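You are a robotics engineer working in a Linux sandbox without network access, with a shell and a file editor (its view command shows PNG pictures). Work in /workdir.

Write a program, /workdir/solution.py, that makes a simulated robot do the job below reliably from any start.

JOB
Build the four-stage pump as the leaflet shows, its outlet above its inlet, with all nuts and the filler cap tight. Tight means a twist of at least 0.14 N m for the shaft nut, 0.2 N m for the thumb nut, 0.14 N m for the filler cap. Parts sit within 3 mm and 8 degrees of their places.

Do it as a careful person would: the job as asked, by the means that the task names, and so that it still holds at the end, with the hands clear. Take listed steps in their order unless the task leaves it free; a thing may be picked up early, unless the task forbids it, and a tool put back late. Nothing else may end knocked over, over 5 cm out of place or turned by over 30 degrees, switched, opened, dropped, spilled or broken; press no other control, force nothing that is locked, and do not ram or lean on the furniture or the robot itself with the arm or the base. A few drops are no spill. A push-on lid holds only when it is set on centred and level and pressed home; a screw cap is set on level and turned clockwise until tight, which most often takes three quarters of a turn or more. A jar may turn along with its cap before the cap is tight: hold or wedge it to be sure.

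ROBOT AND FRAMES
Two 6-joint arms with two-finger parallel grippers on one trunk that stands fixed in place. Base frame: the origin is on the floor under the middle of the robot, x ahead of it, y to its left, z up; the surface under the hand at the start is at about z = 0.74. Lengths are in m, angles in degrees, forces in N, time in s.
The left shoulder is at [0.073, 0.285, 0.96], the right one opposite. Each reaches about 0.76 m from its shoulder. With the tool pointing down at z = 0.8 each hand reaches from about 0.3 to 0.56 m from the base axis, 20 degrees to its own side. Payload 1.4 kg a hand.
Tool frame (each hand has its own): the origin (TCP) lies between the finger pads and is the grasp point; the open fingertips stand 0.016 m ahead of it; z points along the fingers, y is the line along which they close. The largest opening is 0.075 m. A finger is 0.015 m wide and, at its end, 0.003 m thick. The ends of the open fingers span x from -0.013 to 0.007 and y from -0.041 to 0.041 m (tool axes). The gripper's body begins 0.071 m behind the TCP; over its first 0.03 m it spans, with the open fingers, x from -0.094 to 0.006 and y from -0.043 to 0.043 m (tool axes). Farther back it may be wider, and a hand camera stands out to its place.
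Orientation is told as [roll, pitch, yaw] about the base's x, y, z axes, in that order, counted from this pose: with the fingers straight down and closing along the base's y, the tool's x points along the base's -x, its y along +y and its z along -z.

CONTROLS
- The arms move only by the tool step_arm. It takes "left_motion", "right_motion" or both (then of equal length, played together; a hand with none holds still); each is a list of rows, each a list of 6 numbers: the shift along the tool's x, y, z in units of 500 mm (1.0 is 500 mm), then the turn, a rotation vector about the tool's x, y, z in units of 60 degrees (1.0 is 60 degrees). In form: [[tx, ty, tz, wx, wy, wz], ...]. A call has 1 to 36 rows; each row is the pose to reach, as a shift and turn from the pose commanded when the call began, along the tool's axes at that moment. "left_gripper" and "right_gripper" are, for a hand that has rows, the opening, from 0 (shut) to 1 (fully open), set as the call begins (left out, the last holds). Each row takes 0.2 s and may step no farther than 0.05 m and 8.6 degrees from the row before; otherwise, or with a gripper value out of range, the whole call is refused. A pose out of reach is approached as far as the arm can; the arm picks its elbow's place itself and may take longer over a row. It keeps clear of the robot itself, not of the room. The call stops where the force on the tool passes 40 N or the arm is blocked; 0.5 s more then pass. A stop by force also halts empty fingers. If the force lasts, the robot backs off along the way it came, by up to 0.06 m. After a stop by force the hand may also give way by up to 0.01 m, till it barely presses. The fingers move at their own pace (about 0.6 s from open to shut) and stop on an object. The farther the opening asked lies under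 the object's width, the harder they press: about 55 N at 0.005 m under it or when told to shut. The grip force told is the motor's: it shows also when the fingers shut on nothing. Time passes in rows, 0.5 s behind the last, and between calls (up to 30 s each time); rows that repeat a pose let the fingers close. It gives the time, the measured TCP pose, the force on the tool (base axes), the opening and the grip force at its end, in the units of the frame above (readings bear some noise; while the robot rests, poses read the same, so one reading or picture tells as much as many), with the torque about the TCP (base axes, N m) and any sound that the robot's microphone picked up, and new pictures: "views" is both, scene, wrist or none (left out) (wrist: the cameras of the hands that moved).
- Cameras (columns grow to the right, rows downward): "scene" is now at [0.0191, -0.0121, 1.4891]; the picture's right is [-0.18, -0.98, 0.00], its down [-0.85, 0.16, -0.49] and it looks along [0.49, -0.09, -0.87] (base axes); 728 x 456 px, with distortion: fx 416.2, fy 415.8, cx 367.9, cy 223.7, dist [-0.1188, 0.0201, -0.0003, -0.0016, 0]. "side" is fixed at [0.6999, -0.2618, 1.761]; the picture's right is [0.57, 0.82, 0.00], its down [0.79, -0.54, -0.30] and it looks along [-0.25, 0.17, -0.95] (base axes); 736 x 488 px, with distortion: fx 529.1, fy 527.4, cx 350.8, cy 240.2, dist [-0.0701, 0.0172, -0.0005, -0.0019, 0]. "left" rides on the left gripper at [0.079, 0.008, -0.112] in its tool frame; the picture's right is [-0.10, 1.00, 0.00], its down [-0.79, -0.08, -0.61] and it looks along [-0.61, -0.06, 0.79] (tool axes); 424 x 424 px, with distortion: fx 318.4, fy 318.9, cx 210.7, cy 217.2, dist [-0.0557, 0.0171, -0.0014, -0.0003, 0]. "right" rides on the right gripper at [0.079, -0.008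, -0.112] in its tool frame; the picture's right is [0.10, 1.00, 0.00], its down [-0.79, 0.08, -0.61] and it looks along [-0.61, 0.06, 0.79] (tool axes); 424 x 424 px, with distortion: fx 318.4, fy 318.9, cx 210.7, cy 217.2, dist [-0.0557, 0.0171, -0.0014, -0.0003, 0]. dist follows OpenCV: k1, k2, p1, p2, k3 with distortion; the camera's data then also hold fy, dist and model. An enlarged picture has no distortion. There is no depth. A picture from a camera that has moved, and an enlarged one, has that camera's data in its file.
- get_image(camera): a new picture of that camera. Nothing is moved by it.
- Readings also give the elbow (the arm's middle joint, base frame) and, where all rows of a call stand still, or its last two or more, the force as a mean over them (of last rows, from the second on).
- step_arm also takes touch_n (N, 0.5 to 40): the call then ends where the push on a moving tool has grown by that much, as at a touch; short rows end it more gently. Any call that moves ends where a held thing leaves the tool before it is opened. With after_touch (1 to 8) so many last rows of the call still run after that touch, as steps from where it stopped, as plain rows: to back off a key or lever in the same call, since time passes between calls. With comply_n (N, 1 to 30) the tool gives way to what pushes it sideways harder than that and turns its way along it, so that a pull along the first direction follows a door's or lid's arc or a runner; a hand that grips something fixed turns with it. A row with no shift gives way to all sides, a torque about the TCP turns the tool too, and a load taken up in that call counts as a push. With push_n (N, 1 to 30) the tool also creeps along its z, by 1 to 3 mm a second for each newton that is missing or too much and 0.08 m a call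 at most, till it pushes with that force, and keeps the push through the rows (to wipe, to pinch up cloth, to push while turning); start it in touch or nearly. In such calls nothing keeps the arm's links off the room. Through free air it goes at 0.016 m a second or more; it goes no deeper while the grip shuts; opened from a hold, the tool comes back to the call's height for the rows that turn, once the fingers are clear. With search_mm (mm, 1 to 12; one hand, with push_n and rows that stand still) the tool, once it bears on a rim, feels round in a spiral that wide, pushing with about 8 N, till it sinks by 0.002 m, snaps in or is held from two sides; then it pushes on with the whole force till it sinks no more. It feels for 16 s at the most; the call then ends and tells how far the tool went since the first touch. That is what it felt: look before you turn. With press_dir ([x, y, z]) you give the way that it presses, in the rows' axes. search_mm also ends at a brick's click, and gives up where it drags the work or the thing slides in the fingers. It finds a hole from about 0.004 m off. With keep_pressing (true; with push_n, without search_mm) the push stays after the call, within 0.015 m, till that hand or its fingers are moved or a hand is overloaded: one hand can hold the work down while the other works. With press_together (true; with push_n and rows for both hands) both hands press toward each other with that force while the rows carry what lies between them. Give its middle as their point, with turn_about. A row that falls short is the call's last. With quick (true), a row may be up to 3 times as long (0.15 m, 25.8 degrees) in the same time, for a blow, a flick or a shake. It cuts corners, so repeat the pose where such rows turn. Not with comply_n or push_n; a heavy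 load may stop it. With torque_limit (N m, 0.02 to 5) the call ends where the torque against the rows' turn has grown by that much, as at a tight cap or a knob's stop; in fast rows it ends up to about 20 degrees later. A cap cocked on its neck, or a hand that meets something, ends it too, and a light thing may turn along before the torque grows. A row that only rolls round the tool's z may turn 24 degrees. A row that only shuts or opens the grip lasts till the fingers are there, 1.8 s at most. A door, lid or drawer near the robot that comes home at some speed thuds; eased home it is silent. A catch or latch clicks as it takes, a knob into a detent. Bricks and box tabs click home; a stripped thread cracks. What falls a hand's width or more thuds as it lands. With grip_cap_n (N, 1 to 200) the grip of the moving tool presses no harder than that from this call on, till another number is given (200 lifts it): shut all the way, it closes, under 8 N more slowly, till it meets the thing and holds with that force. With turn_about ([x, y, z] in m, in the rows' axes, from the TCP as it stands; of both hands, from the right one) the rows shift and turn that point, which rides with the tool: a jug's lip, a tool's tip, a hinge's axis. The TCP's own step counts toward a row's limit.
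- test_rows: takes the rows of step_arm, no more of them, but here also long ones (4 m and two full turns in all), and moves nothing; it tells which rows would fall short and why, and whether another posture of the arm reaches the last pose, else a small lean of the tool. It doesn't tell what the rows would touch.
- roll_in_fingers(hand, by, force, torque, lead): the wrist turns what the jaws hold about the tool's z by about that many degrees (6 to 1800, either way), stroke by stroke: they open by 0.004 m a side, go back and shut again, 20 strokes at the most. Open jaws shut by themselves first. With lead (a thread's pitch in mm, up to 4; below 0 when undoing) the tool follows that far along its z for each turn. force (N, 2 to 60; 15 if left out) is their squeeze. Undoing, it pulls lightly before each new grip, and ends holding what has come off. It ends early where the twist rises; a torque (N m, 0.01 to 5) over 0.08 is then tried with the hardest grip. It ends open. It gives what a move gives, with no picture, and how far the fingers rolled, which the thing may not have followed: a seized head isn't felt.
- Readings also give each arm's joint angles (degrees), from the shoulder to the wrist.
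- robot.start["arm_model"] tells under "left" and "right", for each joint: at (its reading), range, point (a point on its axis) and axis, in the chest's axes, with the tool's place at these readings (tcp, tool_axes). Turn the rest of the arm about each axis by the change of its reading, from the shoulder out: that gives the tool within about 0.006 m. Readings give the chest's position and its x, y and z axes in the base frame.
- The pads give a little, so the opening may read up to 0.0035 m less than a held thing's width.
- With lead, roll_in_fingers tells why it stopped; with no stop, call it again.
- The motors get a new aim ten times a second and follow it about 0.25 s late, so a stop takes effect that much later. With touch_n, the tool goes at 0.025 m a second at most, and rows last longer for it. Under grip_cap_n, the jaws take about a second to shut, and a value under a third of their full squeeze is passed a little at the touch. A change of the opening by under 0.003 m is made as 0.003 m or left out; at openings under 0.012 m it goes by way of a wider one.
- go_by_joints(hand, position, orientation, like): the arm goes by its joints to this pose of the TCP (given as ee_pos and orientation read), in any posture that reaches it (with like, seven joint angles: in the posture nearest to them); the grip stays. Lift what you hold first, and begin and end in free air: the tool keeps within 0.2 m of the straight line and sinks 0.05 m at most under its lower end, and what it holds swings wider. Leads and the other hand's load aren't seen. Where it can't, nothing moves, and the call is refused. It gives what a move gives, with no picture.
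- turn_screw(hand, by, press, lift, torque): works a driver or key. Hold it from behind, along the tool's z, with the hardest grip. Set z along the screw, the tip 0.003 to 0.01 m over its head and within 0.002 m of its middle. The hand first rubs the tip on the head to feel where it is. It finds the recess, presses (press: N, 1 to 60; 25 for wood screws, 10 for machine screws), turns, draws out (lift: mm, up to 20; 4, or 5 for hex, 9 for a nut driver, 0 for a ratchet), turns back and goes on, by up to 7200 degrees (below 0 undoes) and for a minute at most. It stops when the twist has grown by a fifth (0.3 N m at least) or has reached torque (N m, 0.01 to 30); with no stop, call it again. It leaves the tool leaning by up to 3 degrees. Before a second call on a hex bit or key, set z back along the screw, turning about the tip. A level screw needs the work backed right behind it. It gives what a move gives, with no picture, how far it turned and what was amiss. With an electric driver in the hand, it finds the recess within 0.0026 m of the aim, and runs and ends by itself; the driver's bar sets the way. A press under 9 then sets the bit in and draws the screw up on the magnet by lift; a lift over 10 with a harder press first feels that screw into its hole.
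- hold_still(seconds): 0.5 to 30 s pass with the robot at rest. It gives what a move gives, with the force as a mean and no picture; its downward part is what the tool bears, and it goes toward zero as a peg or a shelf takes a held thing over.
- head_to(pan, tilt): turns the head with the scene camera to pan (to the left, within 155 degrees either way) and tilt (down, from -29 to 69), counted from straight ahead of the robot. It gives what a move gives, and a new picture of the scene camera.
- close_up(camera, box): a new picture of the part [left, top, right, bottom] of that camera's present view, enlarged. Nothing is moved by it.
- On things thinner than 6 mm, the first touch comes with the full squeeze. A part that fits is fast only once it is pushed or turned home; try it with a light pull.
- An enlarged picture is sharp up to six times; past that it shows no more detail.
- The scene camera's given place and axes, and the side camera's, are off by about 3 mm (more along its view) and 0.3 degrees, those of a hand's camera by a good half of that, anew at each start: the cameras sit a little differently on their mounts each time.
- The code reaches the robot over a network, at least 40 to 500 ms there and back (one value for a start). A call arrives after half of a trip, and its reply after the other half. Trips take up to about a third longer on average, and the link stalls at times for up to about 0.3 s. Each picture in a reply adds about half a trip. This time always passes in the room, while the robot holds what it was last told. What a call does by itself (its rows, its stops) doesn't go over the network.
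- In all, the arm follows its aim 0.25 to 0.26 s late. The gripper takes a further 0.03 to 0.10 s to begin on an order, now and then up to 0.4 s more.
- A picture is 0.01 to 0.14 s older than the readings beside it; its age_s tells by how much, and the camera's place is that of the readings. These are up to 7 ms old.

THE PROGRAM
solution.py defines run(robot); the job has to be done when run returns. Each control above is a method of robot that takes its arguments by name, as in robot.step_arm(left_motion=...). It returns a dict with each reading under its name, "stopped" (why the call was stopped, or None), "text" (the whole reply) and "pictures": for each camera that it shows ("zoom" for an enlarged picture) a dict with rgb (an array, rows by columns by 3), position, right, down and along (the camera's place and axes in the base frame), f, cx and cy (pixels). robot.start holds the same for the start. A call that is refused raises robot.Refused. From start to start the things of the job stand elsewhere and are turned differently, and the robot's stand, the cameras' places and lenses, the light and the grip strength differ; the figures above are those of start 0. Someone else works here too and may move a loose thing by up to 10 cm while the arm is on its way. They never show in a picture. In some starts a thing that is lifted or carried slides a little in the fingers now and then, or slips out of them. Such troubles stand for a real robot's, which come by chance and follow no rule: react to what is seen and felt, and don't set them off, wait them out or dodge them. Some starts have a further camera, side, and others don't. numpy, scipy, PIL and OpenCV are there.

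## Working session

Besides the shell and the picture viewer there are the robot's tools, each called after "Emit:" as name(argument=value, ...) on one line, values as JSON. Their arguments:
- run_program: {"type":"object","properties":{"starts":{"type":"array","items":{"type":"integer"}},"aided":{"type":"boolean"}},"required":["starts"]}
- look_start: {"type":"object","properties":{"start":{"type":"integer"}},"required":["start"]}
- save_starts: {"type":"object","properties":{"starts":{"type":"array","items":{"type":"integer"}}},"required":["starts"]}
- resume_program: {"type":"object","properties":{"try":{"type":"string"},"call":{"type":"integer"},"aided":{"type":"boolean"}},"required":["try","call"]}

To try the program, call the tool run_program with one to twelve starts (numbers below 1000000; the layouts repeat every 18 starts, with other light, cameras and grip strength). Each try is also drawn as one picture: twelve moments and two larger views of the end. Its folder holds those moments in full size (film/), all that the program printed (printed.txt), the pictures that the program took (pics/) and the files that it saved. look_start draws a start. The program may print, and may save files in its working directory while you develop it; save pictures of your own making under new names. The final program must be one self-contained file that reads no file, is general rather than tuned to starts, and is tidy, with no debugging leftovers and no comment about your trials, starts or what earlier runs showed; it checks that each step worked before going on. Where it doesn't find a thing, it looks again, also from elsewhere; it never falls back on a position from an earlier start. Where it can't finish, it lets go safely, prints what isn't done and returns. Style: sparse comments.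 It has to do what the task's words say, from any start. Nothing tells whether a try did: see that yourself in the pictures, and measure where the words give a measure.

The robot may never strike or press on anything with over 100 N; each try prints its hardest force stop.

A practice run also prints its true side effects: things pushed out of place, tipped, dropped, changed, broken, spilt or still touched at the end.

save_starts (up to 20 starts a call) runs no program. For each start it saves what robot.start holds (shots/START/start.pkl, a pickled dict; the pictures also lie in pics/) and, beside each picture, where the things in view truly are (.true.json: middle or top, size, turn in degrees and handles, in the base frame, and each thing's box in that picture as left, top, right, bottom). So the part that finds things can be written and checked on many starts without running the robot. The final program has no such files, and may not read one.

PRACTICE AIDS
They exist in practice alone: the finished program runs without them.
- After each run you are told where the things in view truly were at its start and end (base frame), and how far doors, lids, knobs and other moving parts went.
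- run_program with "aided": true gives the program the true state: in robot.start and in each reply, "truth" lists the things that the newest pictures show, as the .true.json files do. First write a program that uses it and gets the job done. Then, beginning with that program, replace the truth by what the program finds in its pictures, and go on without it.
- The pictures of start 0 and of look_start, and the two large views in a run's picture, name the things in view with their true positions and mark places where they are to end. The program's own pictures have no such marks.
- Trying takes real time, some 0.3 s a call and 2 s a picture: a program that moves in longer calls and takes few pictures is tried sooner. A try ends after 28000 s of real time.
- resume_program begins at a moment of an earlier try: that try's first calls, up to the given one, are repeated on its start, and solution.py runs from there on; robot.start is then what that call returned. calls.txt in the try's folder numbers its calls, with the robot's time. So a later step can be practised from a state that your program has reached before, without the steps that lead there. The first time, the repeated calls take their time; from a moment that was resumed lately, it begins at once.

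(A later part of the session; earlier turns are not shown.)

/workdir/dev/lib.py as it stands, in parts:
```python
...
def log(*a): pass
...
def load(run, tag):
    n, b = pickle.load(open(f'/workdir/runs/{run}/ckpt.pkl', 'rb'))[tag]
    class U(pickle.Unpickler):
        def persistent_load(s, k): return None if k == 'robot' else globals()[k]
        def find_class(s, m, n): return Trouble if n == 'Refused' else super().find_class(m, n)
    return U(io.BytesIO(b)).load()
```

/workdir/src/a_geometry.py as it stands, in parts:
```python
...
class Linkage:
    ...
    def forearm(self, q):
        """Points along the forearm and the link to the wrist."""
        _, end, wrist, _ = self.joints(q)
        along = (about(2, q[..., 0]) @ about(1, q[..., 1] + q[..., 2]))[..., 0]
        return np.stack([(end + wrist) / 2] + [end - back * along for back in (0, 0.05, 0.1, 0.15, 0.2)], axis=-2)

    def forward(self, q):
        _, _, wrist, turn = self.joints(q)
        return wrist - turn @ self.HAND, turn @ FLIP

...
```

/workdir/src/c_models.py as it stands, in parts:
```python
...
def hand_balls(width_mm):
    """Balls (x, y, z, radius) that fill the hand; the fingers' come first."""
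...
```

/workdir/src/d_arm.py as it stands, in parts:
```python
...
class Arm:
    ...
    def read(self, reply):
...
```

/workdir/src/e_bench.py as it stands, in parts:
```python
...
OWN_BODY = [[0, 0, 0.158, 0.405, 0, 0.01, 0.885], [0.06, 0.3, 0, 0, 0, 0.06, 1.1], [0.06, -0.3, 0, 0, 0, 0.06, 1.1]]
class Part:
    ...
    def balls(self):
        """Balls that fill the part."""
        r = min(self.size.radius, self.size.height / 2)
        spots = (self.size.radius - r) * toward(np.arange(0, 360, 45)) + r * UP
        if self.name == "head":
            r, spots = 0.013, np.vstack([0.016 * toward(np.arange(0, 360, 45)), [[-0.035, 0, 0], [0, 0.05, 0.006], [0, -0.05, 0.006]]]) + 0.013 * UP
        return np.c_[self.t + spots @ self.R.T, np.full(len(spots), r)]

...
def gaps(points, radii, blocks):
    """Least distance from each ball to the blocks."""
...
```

View /tmp/m.png

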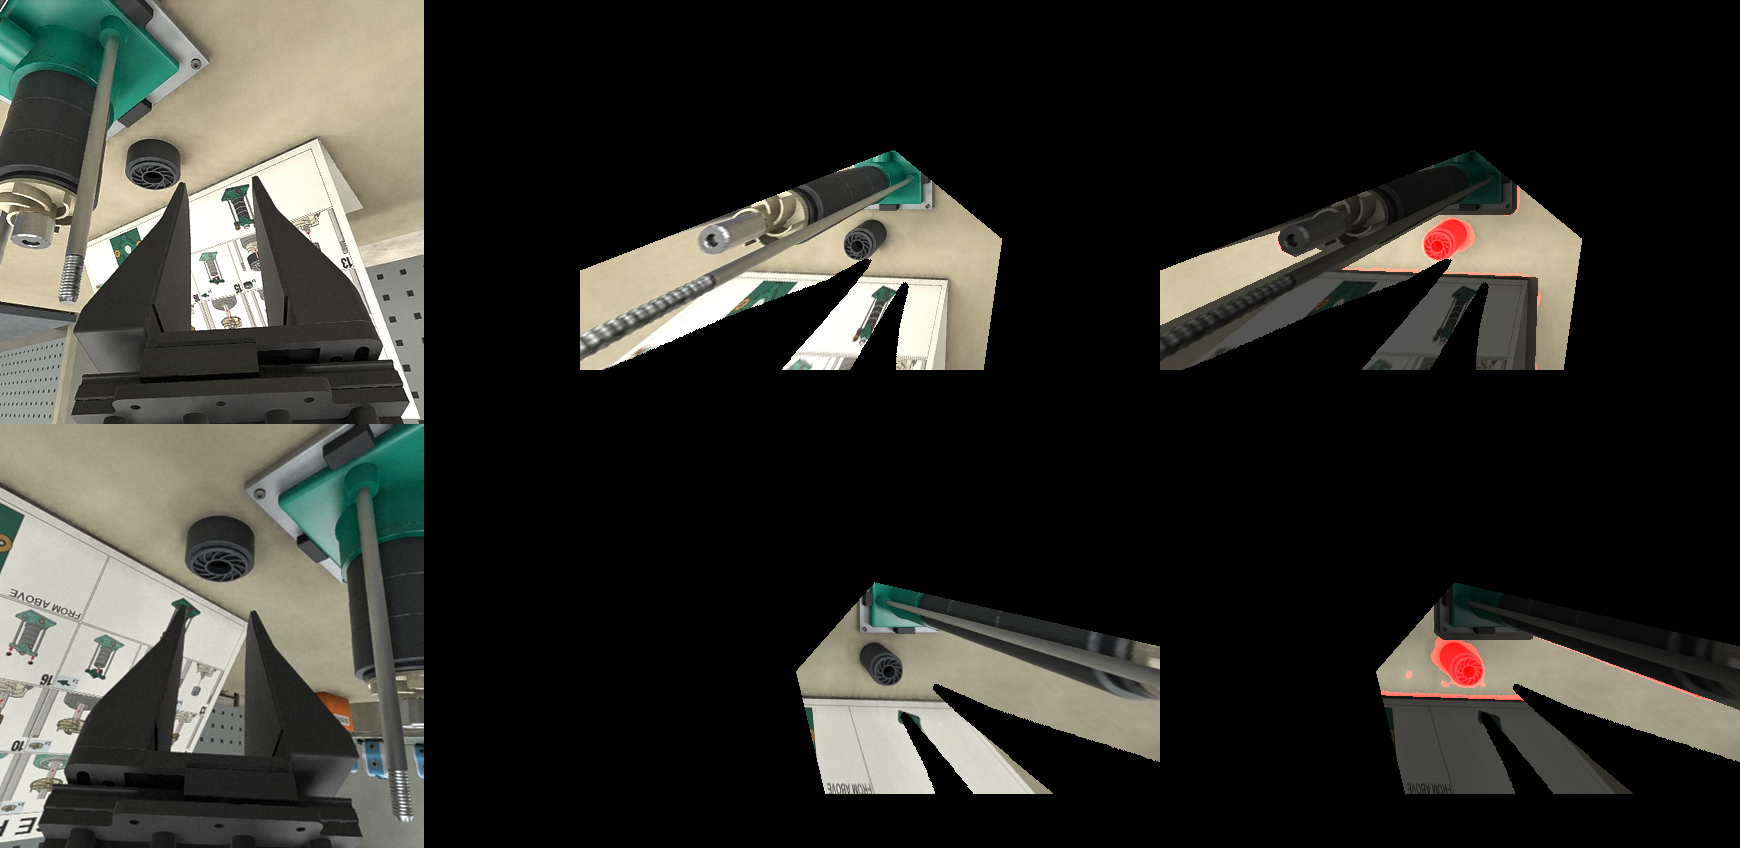

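```bash
cd /workdir; awk '$1>=690 && $1<=770' runs/033_start205/log.txt | grep -v "identify" | cut -c1-330 | head -50; awk '$1>=850 && $1<=866' runs/033_start205/log.txt | grep -v identify | cut -c1-330
```

```text
 690  1112 pushed [ 0.63  0.52 -2.61] [-0.1  0.5  0.5]
 691  1113 lower 123.0 [0.34 0.16 2.3 ] [0.1 0.7 3.3]
 692  1115 go left spare 1.2 [ 7.56  7.7  32.93]
 694  1118 pump 0.56 [ 1.86 -0.1   0.06] [-0.08  0.15  0.27]
 695  1118 on post diffuser 0.70 [ -0.77  -0.57 125.92] [0.18 0.07 0.22]
 695  1118 CHECKPOINT 13 695
 695  1118 go left spare 9.4 [34.38 34.81 43.62]
 701  1121 go right spare 2.0 [ 1.4  41.73  1.4 ]
 703  1131 sight head 0.78 [-1.49  3.05  4.43] [ 0.3   0.01 52.52]
 703  1131 plan head right {'cost': 2.506, 'lean': 50.0, 'pick': 82.519, 'place': 29.952, 'lowest': 0.149}
 703  1131 go right spare 0.5 [10.29 19.49 10.29]
 704  1134    >> step_arm None right hand out of reach, approached as far as the arm can: row 5 (row 5: the arm would meet the robot's body; short by 0.007 m and 0.0 degrees)
 704  1134 TROUBLE the arm was stopped: None
 704  1134 CHECKPOINT t13.0 704
 706  1136 go right spare 0.5 [12.88 12.88 41.74]
 714  1143 go right spare 2.0 [ 7.6  40.58  7.6 ]
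 716  1154 sight head 0.77 [ 0.94 -0.69  0.39] [ 0.2   0.04 52.46]
 716  1154 plan head right {'cost': 3.657, 'lean': 40.0, 'pick': 87.456, 'place': 34.952, 'lowest': 0.149}
 716  1154 go right spare 2.0 [10.61 25.25 10.61]
 717  1156    >> step_arm None right hand out of reach, approached as far as the arm can: row 6 (row 6: the arm would meet the robot's body; short by 0.005 m and 0.0 degrees)
 717  1156 TROUBLE the arm was stopped: None
 717  1156 CHECKPOINT t13.1 717
 719  1158 go right spare -0.7 [15.87 15.87 41.74]
 728  1166 go left spare 2.0 [11.07 42.73 11.07]
 730  1174 sight head 0.76 [-1.56 -1.22 -2.29] [ 0.11  0.15 52.51]
 730  1174 plan head left {'cost': 3.914, 'lean': 15.0, 'pick': 72.508, 'place': 19.952, 'lowest': 0.149}
 730  1174 go left spare 2.0 [10.94 28.88 10.94]
 731  1176    >> step_arm None left hand out of reach, approached as far as the arm can: row 7 (row 7: the arm would meet the robot's body; short by 0.005 m and 0.0 degrees)
 731  1176 TROUBLE the arm was stopped: None
 731  1176 CHECKPOINT t13.2 731
 732  1177 go left spare 2.0 [14.22 14.22 43.62]
 740  1182 go right spare 2.0 [-2.6  41.96 -2.6 ]
 742  1192 sight head 0.82 [3.43 0.57 1.61] [ 0.23 -0.08 52.13]
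 742  1192 plan head right {'cost': 4.192, 'lean': 57.5, 'pick': 87.127, 'place': 34.952, 'lowest': 0.149}
 742  1192 go right spare 2.0 [10.04 13.14 10.04]
 743  1194    >> step_arm None right hand out of reach, approached as far as the arm can: row 6 (row 6: the arm would meet the robot's body; short by 0.006 m and 0.0 degrees)
 743  1194 TROUBLE the arm was stopped: None
 743  1194 CHECKPOINT t13.3 743
 745  1196 go right spare 1.1 [16.46 16.46 41.74]
 755  1204 go left spare 2.0 [11.07 43.59 11.07]
 757  1212 sight head 0.77 [-3.32 -0.52 -1.42] [ 0.14  0.09 52.46]
 757  1212 plan head left {'cost': 5.144, 'lean': 5.0, 'pick': 72.46, 'place': 19.952, 'lowest': 0.149}
 757  1212 go left spare 2.0 [11.36 30.02 11.36]
 759  1214 sight head 0.74 [-0.8  -0.58  0.22] [ 0.03  0.09 52.75]
 768  1228 gripped head miss 3.1 width 23.0 [-2.21 -1.35 -1.25] [3.4 0.6 1.1]
 769  1230 go left spare 2.0 [1.85 7.06 1.85]
 850  1352 lower 171.0 [-0.45 -0.08  1.79] [-0.5  0.3  2.7]
 851  1353 go left spare 2.0 [ 3.17  3.17 56.44]
 853  1355 pump 0.61 [2.43 0.32 0.45] [-0.04  0.05  0.49]
 854  1355 on post collar 0.80 [ -0.8   49.64 173.  ] [-0.05 -0.31  0.45]
 854  1355 CHECKPOINT 15 854
 854  1355 go left spare 18.6 [43.62 57.32 43.62]
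 857  1358 go left spare 2.0 [ 7.45 42.13  7.45]
 859  1367 sight collar 0.84 [-4.04 -1.61  8.08] [-0.32  0.04 -0.06]
 859  1367 plan collar left {'cost': 2.847, 'lean': 20.0, 'pick': -80.048, 'place': -0.048, 'lowest': 0.173}
 859  1367 go left spare 2.0 [11.03 17.85 11.03]
 860  1368    >> step_arm None left hand out of reach, approached as far as the arm can: row 2 (row 2: the arm would meet the robot's body; short by 0.008 m and 0.0 degrees)
 860  1368 TROUBLE the arm was stopped: None
 860  1368 CHECKPOINT t15.0 860
 861  1370 go left spare 0.5 [19.02 19.02 43.62]
```

```bash
cd /workdir; sed -n '/^def finger_solids/,$p' src/c_models.py; cat > /tmp/b1.py <<'E'
exec(open('/workdir/dev/lib.py').read())
np.set_printoptions(precision=1)
import re
for f in sorted(glob.glob('/workdir/runs/03[0-3]*/moves.pkl'))+sorted(glob.glob('/workdir/runs/02[6-9]*/moves.pkl')):
    run=f.split('/')[-2]
    try: job=load(run,max(k for k in pickle.load(open(f'/workdir/runs/{run}/ckpt.pkl','rb')) if isinstance(k,int)))
    except Exception as e: continue
    body={int(l.split()[0]) for l in open(f'/workdir/runs/{run}/log.txt') if "robot's body" in l}
    M=pickle.load(open(f,'rb')); rows=[]
    for m in M:
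        arm=job.arms[m[1]=='right']
        q=m[6] if m[0] in body else m[5]
        p,R=arm.link.forward(q); balls=hand_balls(60); pts=p+balls[:,:3]@R.T
        g=[gaps(pts,balls[:,3],[b]) for b in OWN_BODY]
        fa=arm.link.forearm(q); gf=[gaps(fa,0.048,[b]).min() for b in OWN_BODY]
        rows.append((min(x.min() for x in g),m[0],m[0] in body,m[1],np.array([x.min() for x in g])*1e3,np.array(gf)*1e3,balls[g[0].argmin()]*1e3,pts[g[0].argmin()]*1e3,p*1e3))
    rows.sort(key=lambda r:r[0])
    for k,r in enumerate(rows):
        if r[2] or (k<2 and r[0]<.012): print(run,*r[1:])
E
python3 /tmp/b1.py
```

```text
def finger_solids(width):
    """Convex pieces of the hand that show in its own camera."""
    stations = np.array([[[x, width / MM / 2 + y, z] for x in (FINGER_NEAR, far) for y in (0, thick)]
                         for z, thick, far in FINGER])
    pieces = [stations[k:k + 2].reshape(-1, 3) * [1, s, 1] for k in range(len(stations) - 1) for s in (-1, 1)]
    rail = np.array([[x, y, z] for x in (-94, 6) for y in (-70, 70) for z in (-60, -80)])
    return [piece * MM for piece in pieces + [rail]]


@lru_cache(maxsize=None)
def hand_balls(width_mm):
    """Balls (x, y, z, radius) that fill the hand; the fingers' come first."""
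    balls = []
    for z in (13, 7, 0, -8, -17, -28, -40, -50):
        thick, far = (np.interp(-z, -FINGER[:, 0], FINGER[:, k]) for k in (1, 2))
        r = thick / 2
        for x in np.linspace(FINGER_NEAR - r, far + r, 4):
            balls += [[x, s * (width_mm / 2 + r), z, r] for s in (-1, 1)]
    balls += [[x, y, -70, 11] for x in np.linspace(-83, -5, 6) for y in np.linspace(-33, 33, 5)]
    balls += [[-44, 0, z, 33] for z in (-100, -125, -150)] + [[-44, 0, -175, 45], [-80, 0, -88, 17]]
    balls += [[x, 0, -112, 9] for x in (-5, 10, 25, 40, 55)] + [[86, y, -120, 14] for y in (-8, 8)]
    return np.array(balls) * MM


FINGER_BALLS = 64
030_start115 878 False right [ -0.   58.8 376.9] [ 72.9 114.1 181.8] [ -4.8  40.8 -50.   10.8] [178.5 245.8 887.3] [221.3 278.8 851.6]
030_start115 880 True right [  0.6  59.5 377.3] [ 60.2 114.6 185.4] [ -4.8  40.8 -50.   10.8] [179.3 246.2 873.8] [222.  279.4 838.2]
030_start115 895 True right [  3.4  56.4 389.5] [ 85.8  81.7 207.6] [ -4.8  40.8 -50.   10.8] [182.2 264.7 869.3] [224.2 282.5 823.4]
030_start115 850 True right [  4.2  60.  384.1] [ 75.9  98.8 196.1] [ -4.8  40.8 -50.   10.8] [183.  255.  871.2] [225.2 281.4 829.8]
030_start115 865 True left [  5.8  54.  422.7] [101.1  10.3 492. ] [ -4.8  40.8 -50.   10.8] [184.6 293.  863.9] [226.2 292.2 814.4]
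030_start118 99 False left [  4.6  72.3 453.8] [ 79.3  65.9 452.1] [  86.   -8. -120.   14.] [186.6 213.7 831.3] [316.9 206.6 761.7]
030_start118 98 False left [  5.5  73.5 453.2] [ 80.   65.6 451.5] [  86.   -8. -120.   14.] [187.5 212.9 831.9] [318.1 205.3 763. ]
033_start205 741 False right [  0.6  59.3 377.9] [ 73.8 114.  181.9] [ -4.8  40.8 -50.   10.8] [179.1 246.2 887.6] [221.7 279.  851.6]
033_start205 704 True right [  3.9  60.4 382.6] [ 74.6 103.7 192.9] [ -4.8  40.8 -50.   10.8] [182.7 252.  873.3] [224.5 280.5 833. ]
033_start205 717 True right [  4.5  57.9 390.6] [ 86.1  89.8 207.6] [ -4.8  40.8 -50.   10.8] [183.3 258.5 867.9] [222.5 283.2 822.7]
033_start205 743 True right [  7.1  64.6 383.8] [ 60.9 121.2 189.6] [ -4.8  40.8 -50.   10.8] [185.9 244.7 868.1] [225.8 281.2 832.5]
033_start205 731 True left [  8.4  56.4 430.5] [ 98.7  12.9 500.5] [ -4.8  40.8 -50.   10.8] [187.2 298.5 859.9] [227.7 293.3 809.7]
033_start205 860 True left [  9.2 179.8 188.9] [ 82.  133.5 233.1] [ -4.8 -40.8 -50.   10.8] [188.  -22.7 844.6] [228.2 -28.2 794.2]
033_start209 935 False right [  8.9 550.9  58. ] [ 62.7 525.1  44.7] [  86.    8. -120.   14.] [ 190.9 -316.8  815.6] [ 329.9 -321.6  765.5]
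033_start209 932 False right [ 10.8 552.1  59.9] [ 64.  525.7  45.2] [  86.    8. -120.   14.] [ 192.8 -317.4  815.9] [ 332.1 -322.7  766.5]
033_start211 310 False left [  4.4  99.1 340.2] [ -7.4  39.3 384.7] [ -44.    0. -175.   45.] [214.9 167.2 900.6] [304.9  72.2 776.4]
033_start211 312 False left [  5.2 100.7 338.1] [ -6.5  40.7 383.8] [ -44.    0. -175.   45.] [215.4 165.2 901.5] [305.7  69.1 778.3]
026_start3 675 False left [  5.3  90.9 588.1] [103.4  62.8 549. ] [  86.   -8. -120.   14.] [187.3 404.8 867.9] [299.9 362.7 781.8]
026_start3 676 False left [  5.8  91.5 588.8] [103.9  63.1 549.2] [  86.   -8. -120.   14.] [187.8 405.1 868. ] [300.5 363.2 782. ]
026_start7 634 False left [-13.9  68.5 616.8] [ 87.3  63.6 591. ] [  86.    8. -120.   14.] [168.1 392.9 866.6] [271.  463.9 787.6]
026_start7 31 False left [-13.8  87.  350.8] [108.5  28.5 359.5] [  86.   -8. -120.   14.] [142.2 146.4 885.2] [287.3 147.2 856.6]
026_start7 452 True left [-12.3  70.2 617.8] [ 89.1  67.  594.3] [  86.    8. -120.   14.] [169.7 393.6 867.7] [271.8 463.3 786.6]
026_start7 544 True left [-12.3  71.1 619.1] [ 89.9  67.7 595. ] [  86.    8. -120.   14.] [169.7 395.  868.1] [271.7 464.5 786.8]
026_start7 453 True left [-12.3  70.2 617.7] [ 89.   66.7 594.1] [  86.    8. -120.   14.] [169.7 393.5 867.6] [271.8 463.4 786.7]
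026_start7 454 True left [-12.3  70.2 617.7] [ 89.   66.7 594.1] [  86.    8. -120.   14.] [169.7 393.5 867.6] [271.8 463.4 786.7]
026_start7 455 True left [-12.3  70.2 617.7] [ 89.   66.7 594.1] [  86.    8. -120.   14.] [169.7 393.5 867.6] [271.8 463.4 786.7]
026_start7 456 True left [-12.3  70.2 617.7] [ 89.   66.7 594.1] [  86.    8. -120.   14.] [169.7 393.5 867.6] [271.8 463.4 786.7]
026_start7 457 True left [-12.3  70.2 617.7] [ 89.   66.7 594.1] [  86.    8. -120.   14.] [169.7 393.5 867.6] [271.8 463.4 786.7]
026_start7 543 True left [-12.2  71.2 619.1] [ 90.   67.7 595. ] [  86.    8. -120.   14.] [169.8 395.  868.1] [271.8 464.5 786.8]
026_start7 545 True left [-12.1  71.2 619. ] [ 90.   67.7 595. ] [  86.    8. -120.   14.] [169.9 394.9 868.1] [271.9 464.5 786.8]
026_start7 546 True left [-12.1  71.2 619. ] [ 90.   67.7 595. ] [  86.    8. -120.   14.] [169.9 394.9 868.1] [271.9 464.5 786.8]
026_start7 547 True left [-12.1  71.2 619. ] [ 90.   67.7 595. ] [  86.    8. -120.   14.] [169.9 394.9 868.1] [271.9 464.5 786.8]
026_start7 638 True left [-11.6  71.4 618.9] [ 90.4  67.6 594.7] [  86.    8. -120.   14.] [170.4 394.6 868.4] [271.9 465.1 787.3]
026_start7 639 True left [-11.6  71.4 618.9] [ 90.4  67.6 594.7] [  86.    8. -120.   14.] [170.4 394.6 868.4] [271.9 465.1 787.3]
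026_start7 637 True left [-11.5  71.5 619. ] [ 90.4  67.7 594.8] [  86.    8. -120.   14.] [170.5 394.6 868.4] [272.  465.2 787.3]
026_start7 635 True left [-11.5  71.5 619. ] [ 90.4  67.7 594.8] [  86.    8. -120.   14.] [170.5 394.7 868.4] [272.  465.2 787.2]
026_start7 636 True left [-11.5  71.5 619. ] [ 90.4  67.7 594.8] [  86.    8. -120.   14.] [170.5 394.7 868.4] [272.  465.2 787.2]
026_start7 422 True left [-11.2  72.4 620. ] [ 90.9  68.2 595.5] [  86.    8. -120.   14.] [170.8 395.6 868.4] [272.4 466.1 787.4]
026_start7 487 True left [-10.9  72.2 619.5] [ 90.5  68.2 595.4] [  86.    8. -120.   14.] [171.1 395.1 867.9] [272.9 465.4 786.9]
026_start7 484 True left [-10.8  72.3 619.5] [ 90.5  68.2 595.4] [  86.    8. -120.   14.] [171.2 395.1 867.9] [273.  465.4 786.9]
026_start7 485 True left [-10.8  72.3 619.5] [ 90.5  68.2 595.4] [  86.    8. -120.   14.] [171.2 395.1 867.9] [273.  465.4 786.9]
026_start7 486 True left [-10.8  72.3 619.5] [ 90.5  68.2 595.4] [  86.    8. -120.   14.] [171.2 395.1 867.9] [273.  465.4 786.9]
026_start7 513 True left [-10.8  71.8 618.7] [ 89.6  68.6 595.6] [  86.    8. -120.   14.] [171.2 394.3 866.9] [272.9 464.2 785.4]
026_start7 483 True left [-10.8  72.3 619.6] [ 90.5  68.3 595.5] [  86.    8. -120.   14.] [171.2 395.1 867.9] [273.  465.4 786.9]
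026_start7 424 True left [-10.7  73.3 621. ] [ 90.4  70.9 598.6] [  86.    8. -120.   14.] [171.3 396.6 866.9] [272.5 465.9 784.4]
026_start7 425 True left [-10.7  73.3 621. ] [ 90.4  70.9 598.6] [  86.    8. -120.   14.] [171.3 396.6 866.9] [272.5 465.9 784.4]
026_start7 423 True left [-10.7  73.3 621. ] [ 90.4  71.  598.7] [  86.    8. -120.   14.] [171.3 396.6 866.9] [272.5 465.9 784.3]
026_start7 512 True left [-10.7  72.  618.9] [ 90.6  67.7 594.3] [  86.    8. -120.   14.] [171.3 394.5 868.1] [273.2 464.8 787.2]
026_start7 426 True left [-10.6  73.4 621. ] [ 90.5  71.  598.6] [  86.    8. -120.   14.] [171.4 396.6 866.9] [272.5 465.9 784.4]
026_start7 514 True left [-10.6  71.9 618.7] [ 89.8  68.7 595.7] [  86.    8. -120.   14.] [171.4 394.3 866.9] [273.  464.2 785.4]
026_start7 515 True left [-10.6  71.9 618.7] [ 89.8  68.7 595.7] [  86.    8. -120.   14.] [171.4 394.3 866.9] [273.  464.2 785.4]
026_start7 604 True left [-10.6  72.  618.8] [ 90.4  68.7 595.6] [  86.    8. -120.   14.] [171.4 394.4 867.8] [272.8 464.4 786.1]
026_start7 516 True left [-10.6  72.  618.8] [ 89.8  68.8 595.7] [  86.    8. -120.   14.] [171.4 394.4 866.9] [273.  464.3 785.4]
026_start7 577 True left [-10.5  72.5 619.5] [ 91.   68.5 595.5] [  86.    8. -120.   14.] [171.5 395.  868.3] [273.3 465.1 787.2]
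026_start7 578 True left [-10.5  72.5 619.5] [ 91.   68.5 595.5] [  86.    8. -120.   14.] [171.5 395.  868.3] [273.3 465.1 787.1]
026_start7 579 True left [-10.5  72.5 619.5] [ 91.   68.5 595.5] [  86.    8. -120.   14.] [171.5 395.  868.3] [273.3 465.1 787.1]
026_start7 572 True left [-10.5  72.6 619.6] [ 91.1  68.5 595.5] [  86.    8. -120.   14.] [171.5 395.1 868.3] [273.4 465.1 787.2]
026_start7 575 True left [-10.5  72.6 619.6] [ 91.1  68.5 595.5] [  86.    8. -120.   14.] [171.5 395.1 868.3] [273.4 465.1 787.2]
026_start7 576 True left [-10.5  72.6 619.6] [ 91.1  68.5 595.5] [  86.    8. -120.   14.] [171.5 395.1 868.3] [273.4 465.1 787.2]
026_start7 605 True left [-10.   72.2 618.5] [ 89.4  70.  597.1] [  86.    8. -120.   14.] [172.  393.9 866.1] [272.9 464.  783.8]
026_start7 606 True left [-10.   72.2 618.5] [ 89.4  70.  597.1] [  86.    8. -120.   14.] [172.  393.9 866.1] [272.9 464.  783.8]
026_start7 607 True left [ -9.8  72.3 618.5] [ 89.5  70.1 597.2] [  86.    8. -120.   14.] [172.2 393.9 866.1] [273.  464.  783.8]
026_start7 608 True left [ -9.8  72.3 618.5] [ 89.5  70.1 597.2] [  86.    8. -120.   14.] [172.2 393.9 866.1] [273.  464.  783.8]
028_start110 1273 False right [ 11.9 435.9  82.1] [ 32.2 459.   44. ] [  86.   -8. -120.   14.] [ 193.9 -200.3  783.4] [ 304.2 -296.   760.5]
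028_start112 521 False left [  6.9  55.  531.5] [ 90.9  55.8 531.5] [  86.    8. -120.   14.] [188.9 306.  848. ] [313.2 330.6 771.8]
028_start112 517 False left [  7.6  55.7 530.7] [104.4  51.2 527.1] [  86.    8. -120.   14.] [189.6 305.  866.8] [313.9 329.6 790.5]
028_start115 95 False left [  6.5 169.7 241.7] [ 39.1  94.3 301.2] [  86.   -8. -120.   14.] [188.5  92.8 808.5] [277.2 -24.6 794.3]
028_start118 103 False left [  7.   75.6 452.8] [ 80.9  66.7 451.2] [  86.   -8. -120.   14.] [189.  211.2 831.5] [319.8 203.8 763. ]
028_start118 99 False left [  7.3  75.8 452.9] [ 93.4  59.7 451.1] [  86.   -8. -120.   14.] [189.3 211.4 850.3] [320.1 203.9 781.6]
028_start120 476 False left [ 11.8  60.6 517.2] [ 87.1  57.4 541.2] [  86.    8. -120.   14.] [193.8 285.7 849.3] [293.1 358.9 767.8]
```

```bash
cd /workdir; cat > /tmp/b2.py <<'E'
exec(open('/workdir/dev/lib.py').read())
np.set_printoptions(precision=1)
for run,a,b in (('033_start205',756,770),('033_start205',858,885),('030_start115',896,925)):
    job=load(run,13); raw={r[0]:r[2] for r in pickle.load(open(f'/workdir/runs/{run}/raw.pkl','rb'))}
    for m in pickle.load(open(f'/workdir/runs/{run}/moves.pkl','rb')):
        if a<=m[0]<=b:
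            arm=job.arms[m[1]=='right']; p,R=arm.link.forward(m[5]); w=raw[m[0]][m[1]+'_width']*1e3
            g=[gaps(p+B[:,:3]@R.T,B[:,3],OWN_BODY[:1]).min()*1e3 for B in (hand_balls(75),hand_balls(round(w)))]
            if g[0]<15: print(run,m[0],m[1],'w %.0f'%w,np.array(g),p*1e3)
E
python3 /tmp/b2.py
```

```text
033_start205 756 left w 75 [6.8 6.8] [228.3 293.5 857.7]
033_start205 758 left w 36 [ 3.  17.4] [226.8 295.8 803.4]
033_start205 760 left w 36 [ 7.2 21.9] [229.9 294.5 800.9]
033_start205 761 left w 36 [ 3.5 17.6] [227.9 296.9 801. ]
033_start205 762 left w 36 [ 2.2 12.9] [225.9 294.5 782.1]
033_start205 763 left w 36 [ 1.9 13.1] [226.2 295.7 783.8]
033_start205 764 left w 36 [ 6.2 16.4] [231.1 295.8 785.5]
033_start205 765 left w 36 [ 4.3 15.2] [228.4 296.1 783.2]
033_start205 766 left w 36 [ 2.3 13.6] [226.7 296.  783.8]
033_start205 767 left w 36 [ 0.7 11.8] [224.3 294.6 781.8]
033_start205 769 left w 23 [ 4.2 18.2] [228.7 295.2 810.1]
033_start205 858 left w 74 [3.2 3.7] [229.6 -28.4 794.6]
033_start205 860 left w 29 [ 1.8 16.4] [228.2 -28.2 794.2]
033_start205 869 left w 75 [1.1 1.1] [226.1 -26.  801.7]
033_start205 871 left w 29 [ 2.4 18.4] [227.2 -25.5 773.5]
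033_start205 873 left w 29 [ 6.2 22.1] [231.1 -27.9 770.5]
033_start205 874 left w 29 [ 2.7 18.6] [227.5 -28.  773.8]
033_start205 875 left w 29 [ 3.3 19.1] [228.4 -24.6 758.9]
033_start205 876 left w 29 [ 3.2 19. ] [228.3 -27.  759.2]
033_start205 877 left w 29 [ 5.  20.8] [230.3 -27.1 759.2]
033_start205 879 left w 17 [ 6.6 22.2] [232.3 -29.4 790.1]
030_start115 908 left w 75 [2.6 2.6] [226.8 293.1 857.1]
030_start115 910 left w 36 [ 3.2 17. ] [225.6 295.4 804. ]
030_start115 912 left w 36 [ 8.3 22.5] [229.3 294.5 800.9]
030_start115 913 left w 36 [ 4.7 18.3] [227.7 296.8 801. ]
030_start115 914 left w 36 [3.3 6.9] [225.6 294.7 782.3]
030_start115 915 left w 36 [4.2 7.4] [227.  294.3 783.9]
030_start115 916 left w 36 [5.7 9.3] [228.7 296.2 783.9]
030_start115 917 left w 36 [3.7 8. ] [226.8 296.3 783.9]
030_start115 918 left w 36 [2.6 7.3] [225.7 296.4 783.8]
030_start115 919 left w 36 [ 6.5 10.3] [230.1 297.3 785.3]
030_start115 921 left w 23 [ 8.  21.2] [232.  297.6 812.9]
```

```bash
cd /workdir; awk '$1>=995 && $1<=1030' runs/033_start206/log.txt | grep -v identify | cut -c1-200; echo; awk '$1>=562 && $1<=612' runs/033_start215/log.txt | grep -v identify | cut -c1-200
```

```text
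 995  1625 lined up 1.0
 996  1625 held collar 0.78 [0.02 0.   0.01] [-0.    0.05  0.  ]
 997  1625 pump 0.64 [0.98 0.8  1.2 ] [-0.18  0.01 -0.03]
 997  1625 tilt 0.0
1003  1636 lined up 3.1
1004  1636 held collar 0.78 [-0.02  0.01  0.03] [-0.05 -0.03  0.05]
1005  1636 pump 0.65 [1.6  1.32 0.92] [-0.17  0.07 -0.04]
1005  1636 tilt 0.0
1010  1645 lined up 0.7
1011  1647 lower 194.2 [ 2.56 -1.8   4.19] [ 1.9 -0.7  1.6]
1012  1648 pushed [ 3.96 -0.6   4.52] [ 6.9 -4.2  3.8]
1014  1656 wiggled [ 3.15 -1.67  4.1 ] [-0.8  0.6  1.1]
1016  1665 wiggled [ 2.99 -2.1   4.01] [-0.1  0.2  1.8]
1017  1667 go left spare 2.0 [ 8.61  8.61 10.04]
1019  1669 held collar 0.78 [ 0.03  0.02 -0.06] [-0.05  0.1   0.05]
1020  1669 pump 0.64 [ 0.74 -0.01  1.34] [-0.16  0.02 -0.08]
1020  1669 tilt 0.0
1026  1680 lined up 1.0
1027  1680 held collar 0.78 [ 0.05  0.01 -0.08] [-0.03  0.05  0.03]
1028  1680 pump 0.64 [0.75 0.16 1.51] [-0.17  0.01 -0.07]
1028  1680 tilt 0.0
1029  1682 lined up 0.7
1030  1682 held collar 0.79 [-0.04 -0.02  0.06] [ 0.01 -0.03 -0.01]

 566   842 gripped shaft nut miss 0.4 width 17.8 [ 0.19 -0.81 -0.02] [ 0.8 -0.4  0.2]
 567   844 go right spare 1.7 [10.   12.76 10.  ]
 569   848 held shaft nut 0.59 [ 0.34  0.07 -0.28] [ 0.06  0.81 -0.12]
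 570   848 pump 0.62 [ 2.21 -1.47  0.99] [-0.06  0.08  0.11]
 570   848 tilt 0.0
 576   859 lined up 1.5
 577   859 held shaft nut 0.62 [ 0.6  -0.07 -0.18] [ 0.15  2.38 -0.2 ]
 578   859 pump 0.62 [1.05 0.03 1.05] [-0.03  0.02  0.11]
 578   859 tilt 0.0
 582   866 lined up 0.6
 583   866 held shaft nut 0.64 [ 0.78  0.55 -1.27] [ 0.11 -0.32 -0.19]
 584   866 pump 0.60 [0.85 0.74 1.77] [-0.03 -0.04  0.12]
 584   866 tilt 0.0
 587   872 lined up 0.5
 588   873 lower 148.0 [2.11 2.93 5.13] [-0.5 -0.5  0.4]
 589   875 pushed [3.59 2.25 5.77] [7.3 7.4 1. ]
 591   883 wiggled [1.05 2.27 5.26] [2.3 1.3 1.1]
 594   894 wiggled [2.18 2.31 5.01] [2.3 1.8 2.3]
 595   896 go right spare 2.0 [ 8.25  8.25 10.  ]
 597   897 held shaft nut 0.68 [ 0.07 -0.07 -0.13] [-0.1   0.21  0.07]
 598   897 pump 0.61 [1.07 0.56 1.74] [ 0.01 -0.05  0.11]
 598   897 tilt 0.0
 603   906 lined up 0.6
 604   906 held shaft nut 0.69 [ 0.31  0.1  -0.54] [-0.04  0.07  0.04]
 605   906 pump 0.60 [0.99 0.54 1.72] [-0.02 -0.04  0.11]
 605   906 tilt 0.0
 606   909 lower 148.0 [0.96 1.03 5.11] [-0.4 -0.2  1.5]
 607   910 pushed [1.27 0.51 5.23] [-2.8 -2.2  1. ]
 609   918 wiggled [3.69 1.38 5.71] [2.4 0.4 1.2]
 612   930 wiggled [3.28 0.9  5.14] [-1.  -1.   0.8]
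```

```bash
cd /workdir; cat /tmp/dn.py; python3 /tmp/dn.py '033*' 11; python3 /tmp/dn.py '033*' 14,15; sed -n 1,60p src/c_models.py
```

```text
import re,glob,numpy as np,sys
S=[int(x) for x in sys.argv[2].split(',')]
for f in sorted(glob.glob('/workdir/runs/%s/log.txt'%sys.argv[1])):
    step=None; out=[]; post=False
    for l in open(f):
        w=l.split()
        if len(w)<3: continue
        if w[2]=='CHECKPOINT' and w[3].isdigit(): step=int(w[3]); post=False
        if step in S:
            V=[np.array(v.split(),float) for v in re.findall(r'\[([-\d. e+]+)\]',l)]
            if w[2]=='plan':
                out.append('| s%d %s L%s:'%(step,re.search(r'(left|right)',l).group(1)[0],re.search(r"'lean': ([\d.]+)",l).group(1)))
            if w[2]=='pump': dz=V[0][2]
            if w[2]=='lower':
                z=float(w[3]); out.append('%.1f(%.1f,%.1f)'%(z+V[0][2],V[0][0],V[0][1]))
            if w[2] in('wiggled','pushed'): out.append('%s%.1f'%(w[2][0],z+V[0][2]))
            if w[2]=='first': out.append('T%s'%w[4]); post=True
            if w[2]=='on' and (post or S[0] in(14,15)): out.append('post %.1f'%V[0][2]); post=False
    print(f.split('/')[-2],' '.join(out)[:330])
033_start198 | s11 r L32.5: 149.5(-1.7,1.6) T35 post 150.1
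033_start199 | s11 r L40.0: 152.7(-0.6,-0.6) p152.5 T40 post 149.5
033_start201 | s11 r L50.0: 153.7(0.7,-0.9) p153.8 w153.7 w153.3 154.3(1.4,1.8) p154.5 w154.2 w153.9 154.0(-0.5,-0.7) p153.9 w153.8 w153.6 | s11 l L27.5: 149.3(-0.3,-0.7) T90 post 149.3
033_start205 | s11 l L40.0: 149.4(-0.8,0.1) T30 post 150.2
033_start206 | s11 r L50.0: 148.3(-0.8,0.2) T25 post 149.8
033_start207 | s11 r L50.0: 148.6(-1.4,0.2) T30 post 148.6
033_start209 | s11 r L37.5: 151.8(-0.7,0.5) T40 post 149.5
033_start211 | s11 r L45.0: 148.6(-0.8,-0.3) T35 post 149.7
033_start212 | s11 r L45.0: 153.2(1.7,-0.6) p154.0 w149.7 T35 post 149.1
033_start213 | s11 r L42.5: 151.9(-0.6,0.6) T35 post 148.2
033_start214 
033_start215 | s11 r L52.5: 153.1(2.1,2.9) p153.8 w153.3 w153.0 153.1(1.0,1.0) p153.2 w153.7 w153.1 153.9(3.5,1.6) p154.4 w154.3 w154.2
033_start198 | s14 l L45.0: 196.8(0.0,0.6) p196.4 196.7(-0.3,0.3) p193.4 188.6(-1.1,0.6) 183.7(-0.9,0.5) 180.4(-1.1,0.4) 174.3(-0.4,0.6) post 173.3 | s15 r L27.5: 195.2(0.1,0.3) 193.7(0.1,-0.3) 186.4(-0.4,0.4) 182.2(0.2,-1.1) 178.6(-0.3,0.5) 174.7(0.7,-1.1) post 173.2
033_start199 | s14 l L37.5: 194.4(-0.4,-0.4) 192.3(0.1,0.7) 187.2(-0.4,-0.7) 182.2(-0.3,0.0) 179.6(-0.4,-0.1) 173.2(1.0,0.5) post 173.4 | s15 r L35.0: 195.9(0.5,0.2) 195.8(-0.1,1.1) p195.4 195.1(-0.1,0.6) p195.1 w182.9 182.1(-0.2,-0.2) 179.6(-0.3,0.3) 172.9(-0.1,0.3) post 173.6
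033_start201 | s14 l L25.0: 194.1(1.1,0.7) 192.8(0.7,0.0) 187.3(0.4,-0.2) 182.8(0.5,0.4) 179.7(0.3,-0.8) 172.4(1.7,0.2) post 173.7 | s15 l L35.0: 194.2(0.5,0.1) 193.6(0.0,-1.1) 186.9(0.9,0.7) 182.2(0.5,-0.4) 178.7(-0.1,-0.9) 172.5(1.2,-0.4) post 173.5
033_start205 | s14 l L20.0: 195.1(-0.3,-0.4) 192.1(-0.7,0.3) 185.3(-1.1,-0.4) 182.3(-0.7,0.6) 178.7(-0.8,-0.9) 172.8(-0.5,-0.1) post 173.0 | s15 l L20.0: | s15 l L37.5: 194.5(0.1,0.0) 191.3(-0.7,-0.3) 187.0(-0.3,0.5) 183.1(-0.1,-0.0) 178.4(-0.5,-0.5) 172.4(0.4,-0.0) post 173.7
033_start206 | s14 l L47.5: 198.4(2.6,-1.8) p198.7 w198.3 w198.2 198.3(2.0,-1.9) p198.1 w198.1 w198.3 198.5(2.3,-1.1) p198.4 w198.4 w198.3 | s14 l L45.0: 198.5(1.4,-2.0) p198.4 w198.5 w198.5 198.6(2.7,-0.9) p198.3 w198.3 w198.6 197.7(3.6,-1.7) p198.0 w198.0 w198.0 | s14 l L45.0: 198.3(4.0,-1.6) p198.5 w198.3 w198.6 198.4(3.6,-0.4) p198.2 w19
033_start207 | s14 l L40.0: 194.2(-0.7,-0.2) 192.4(-0.1,-0.0) 185.7(-0.9,-0.9) 181.5(-1.2,-0.3) 177.4(-0.5,0.7) 174.2(-0.4,-1.1) post 173.8 | s15 r L47.5: 195.6(-0.3,0.4) 195.6(0.4,-0.3) p195.1 195.0(0.1,0.7) p194.8 w194.4 w185.4 185.3(-0.2,0.5) 178.8(0.1,-0.0) 172.7(-0.5,0.9) post 173.4
033_start209 | s14 l L35.0: 190.4(-1.0,-0.6) 190.3(-0.5,0.1) 183.1(-1.4,-0.9) 181.8(0.1,0.4) 176.3(-1.1,-0.4) 173.4(0.3,-0.3) post 173.0 | s15 r L32.5: 195.5(0.5,0.9) 195.3(0.9,0.4) 192.5(0.4,0.4) p185.9 182.7(0.1,0.5) 178.3(0.3,0.4) 172.9(-0.2,1.5) post 173.7
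033_start211 | s14 l L27.5: 195.0(0.2,-0.7) 193.5(-0.2,-0.3) 186.2(0.1,-1.1) 183.3(0.5,0.3) 179.3(0.3,-0.7) 172.5(-0.2,-1.0) post 173.2 | s15 l L40.0: 194.3(-0.2,-0.6) 191.3(-0.1,0.0) 186.7(0.1,0.1) 182.6(-0.1,-1.1) 178.5(0.3,0.3) 173.5(-0.4,-1.5) post 173.3
033_start212 | s14 l L42.5: 196.3(-0.7,-0.1) 196.6(-0.5,0.1) p196.4 w188.5 188.1(-1.6,0.5) 182.5(-1.9,-0.1) 179.6(-1.6,0.1) 173.7(-2.1,-0.6) post 173.1 | s15 r L40.0: 194.5(-0.5,1.1) 193.0(0.4,-0.3) 185.3(-0.3,0.7) 184.1(0.5,-1.0) 178.9(0.2,0.6) 172.9(0.8,0.2) post 173.6
033_start213 
033_start214 
033_start215 


# ---------------------------------------------------------------- shapes, in mm

MM = 0.001
NEAR, FAR, ROUND = 0, 180, None

# A finger along its length (tool z): its thickness and its far edge (tool x); the near edge is straight.
FINGER = np.array([[15.2, 2.63, -6], [10, 3.64, -10], [0, 5.42, -18], [-10, 7.11, -25], [-20, 10.96, -32],
                   [-35, 17.36, -50], [-55, 23, -85]])
FINGER_NEAR = 6.0
FINGER_INNER = np.array([[14, -6.2], [10, -9.75], [3, -16.2], [-6, -22.3], [-16, -28.6]])

# Pump frame: origin on the table under the shaft, x away from the robot.
PUMP = SimpleNamespace(
    fixture_x=66.1, fixture_y=78.1, fixture_low=8.6, fixture_top=8.0, screw_x=58.0, screw_y=70.0, screw_r=4.25,
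    screw_top=9.8, plate_x=49.05, plate_y=61.4, plate_low=11.4, plate_top=17.9, body_r=32.8, body_top=53.0,
    ring_outer=24.4, ring_low=54.15, ring_inner=20.7, ring_top=57.55, inlet_x=49.4, inlet_z=34.15, inlet_r=10.8,
    rod_y=50.0, rod_r=3.75, rod_thread=178.7, rod_top=197.2, thread_r=3.72, tip_r=2.6, hex_r=5.72, hex_top=136.0,
    shaft_thread=143.05, shaft_top=154.45)

IMPELLER = SimpleNamespace(
    disc_r=23.5, disc_top=2.25, hub_r=9.1, hub_top=12.0, hex_r=6.1, vane_at=29.4, vane_sweep=4.16, vane_curl=-0.017,
    vane_top=9.1, vane_half=0.9, vane_end=22.3)

HEAD = SimpleNamespace(
    body_r=28.7, shoulder=21.0, top_r=25.95, top=23.65, ear_y=50.0, ear_r=11.8, ear_low=14.15, hole_r=4.4,
    arm_half=9.9, boss_r=12.3, boss_top=32.3, neck_r=8.95, neck_tip=7.9, neck_top=40.0, port_x=46.0, port_z=13.2,
    port_r=10.35)

# Turned parts: rims as (radius, height, the half that shows), walls as (radius, low, high), knurl as (lobes, depth).
TURNED = {
    "seal": ([[11.72, 11, ROUND], [6.3, 11, ROUND], [12.04, 8.27, NEAR], [11.96, 0.1, NEAR]],
             [[12, 8.5, 10.7], [12, 0.3, 2.5]], None),
    "sleeve": ([[9.06, 11.8, FAR], [9.61, 11.39, NEAR], [7.02, 12.04, NEAR], [6.1, 10.91, FAR], [9.58, 0.42, NEAR]],
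               [[9.5, 1, 11]], None),
    "collar": ([[8.88, 7.8, FAR], [9.08, 7.79, NEAR], [5.28, 8.08, NEAR], [4.46, 7.1, FAR], [9.01, 0.22, NEAR]],
               [[9, 0.6, 7.4]], None),
    "diffuser": ([[29.02, 0.23, NEAR], [29.07, 23.62, NEAR], [23.46, 28, ROUND], [21.73, 28.3, FAR],
                  [10.4, 28.05, ROUND], [12.09, 28.03, NEAR]], [[29, 1, 23]], None),
    "shaft nut": ([[8.88, 14, ROUND], [9.74, 13.21, NEAR], [4.54, 14, ROUND], [9.74, 0.3, NEAR]],
                  [[9.6, 1, 13]], [14, 0.029]),
    "thumb nut": ([[12.85, 14, FAR], [13.1, 13.7, NEAR], [4.6, 14.07, ROUND], [13.1, 4.25, NEAR]],
                  [[12.98, 5, 13.5]], [16, 0.031]),
    "cap": ([[13.31, 14, ROUND], [14.59, 12.85, NEAR], [14.6, 0.3, NEAR]], [[14.47, 1, 12.5]], [18, 0.034]),
}


def in_metres(edges):
    return np.vstack(edges) * ([MM] * 3 + [1] * 8)


def polyline(points, channel=ANY, sign=0, n=1):
    """Edges along a chain of points that has its outside on the right, seen from above."""
    a, b = np.repeat(points[:-1], n, axis=0), np.repeat(points[1:], n, axis=0)
    share = np.tile((np.arange(n) + 0.5) / n, len(points) - 1)[:, None]
    return edge_points(a + share * (b - a), unit(b - a), unit(np.cross(b - a, UP)), channel, sign)


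def turned_edges(kind, eye):
```

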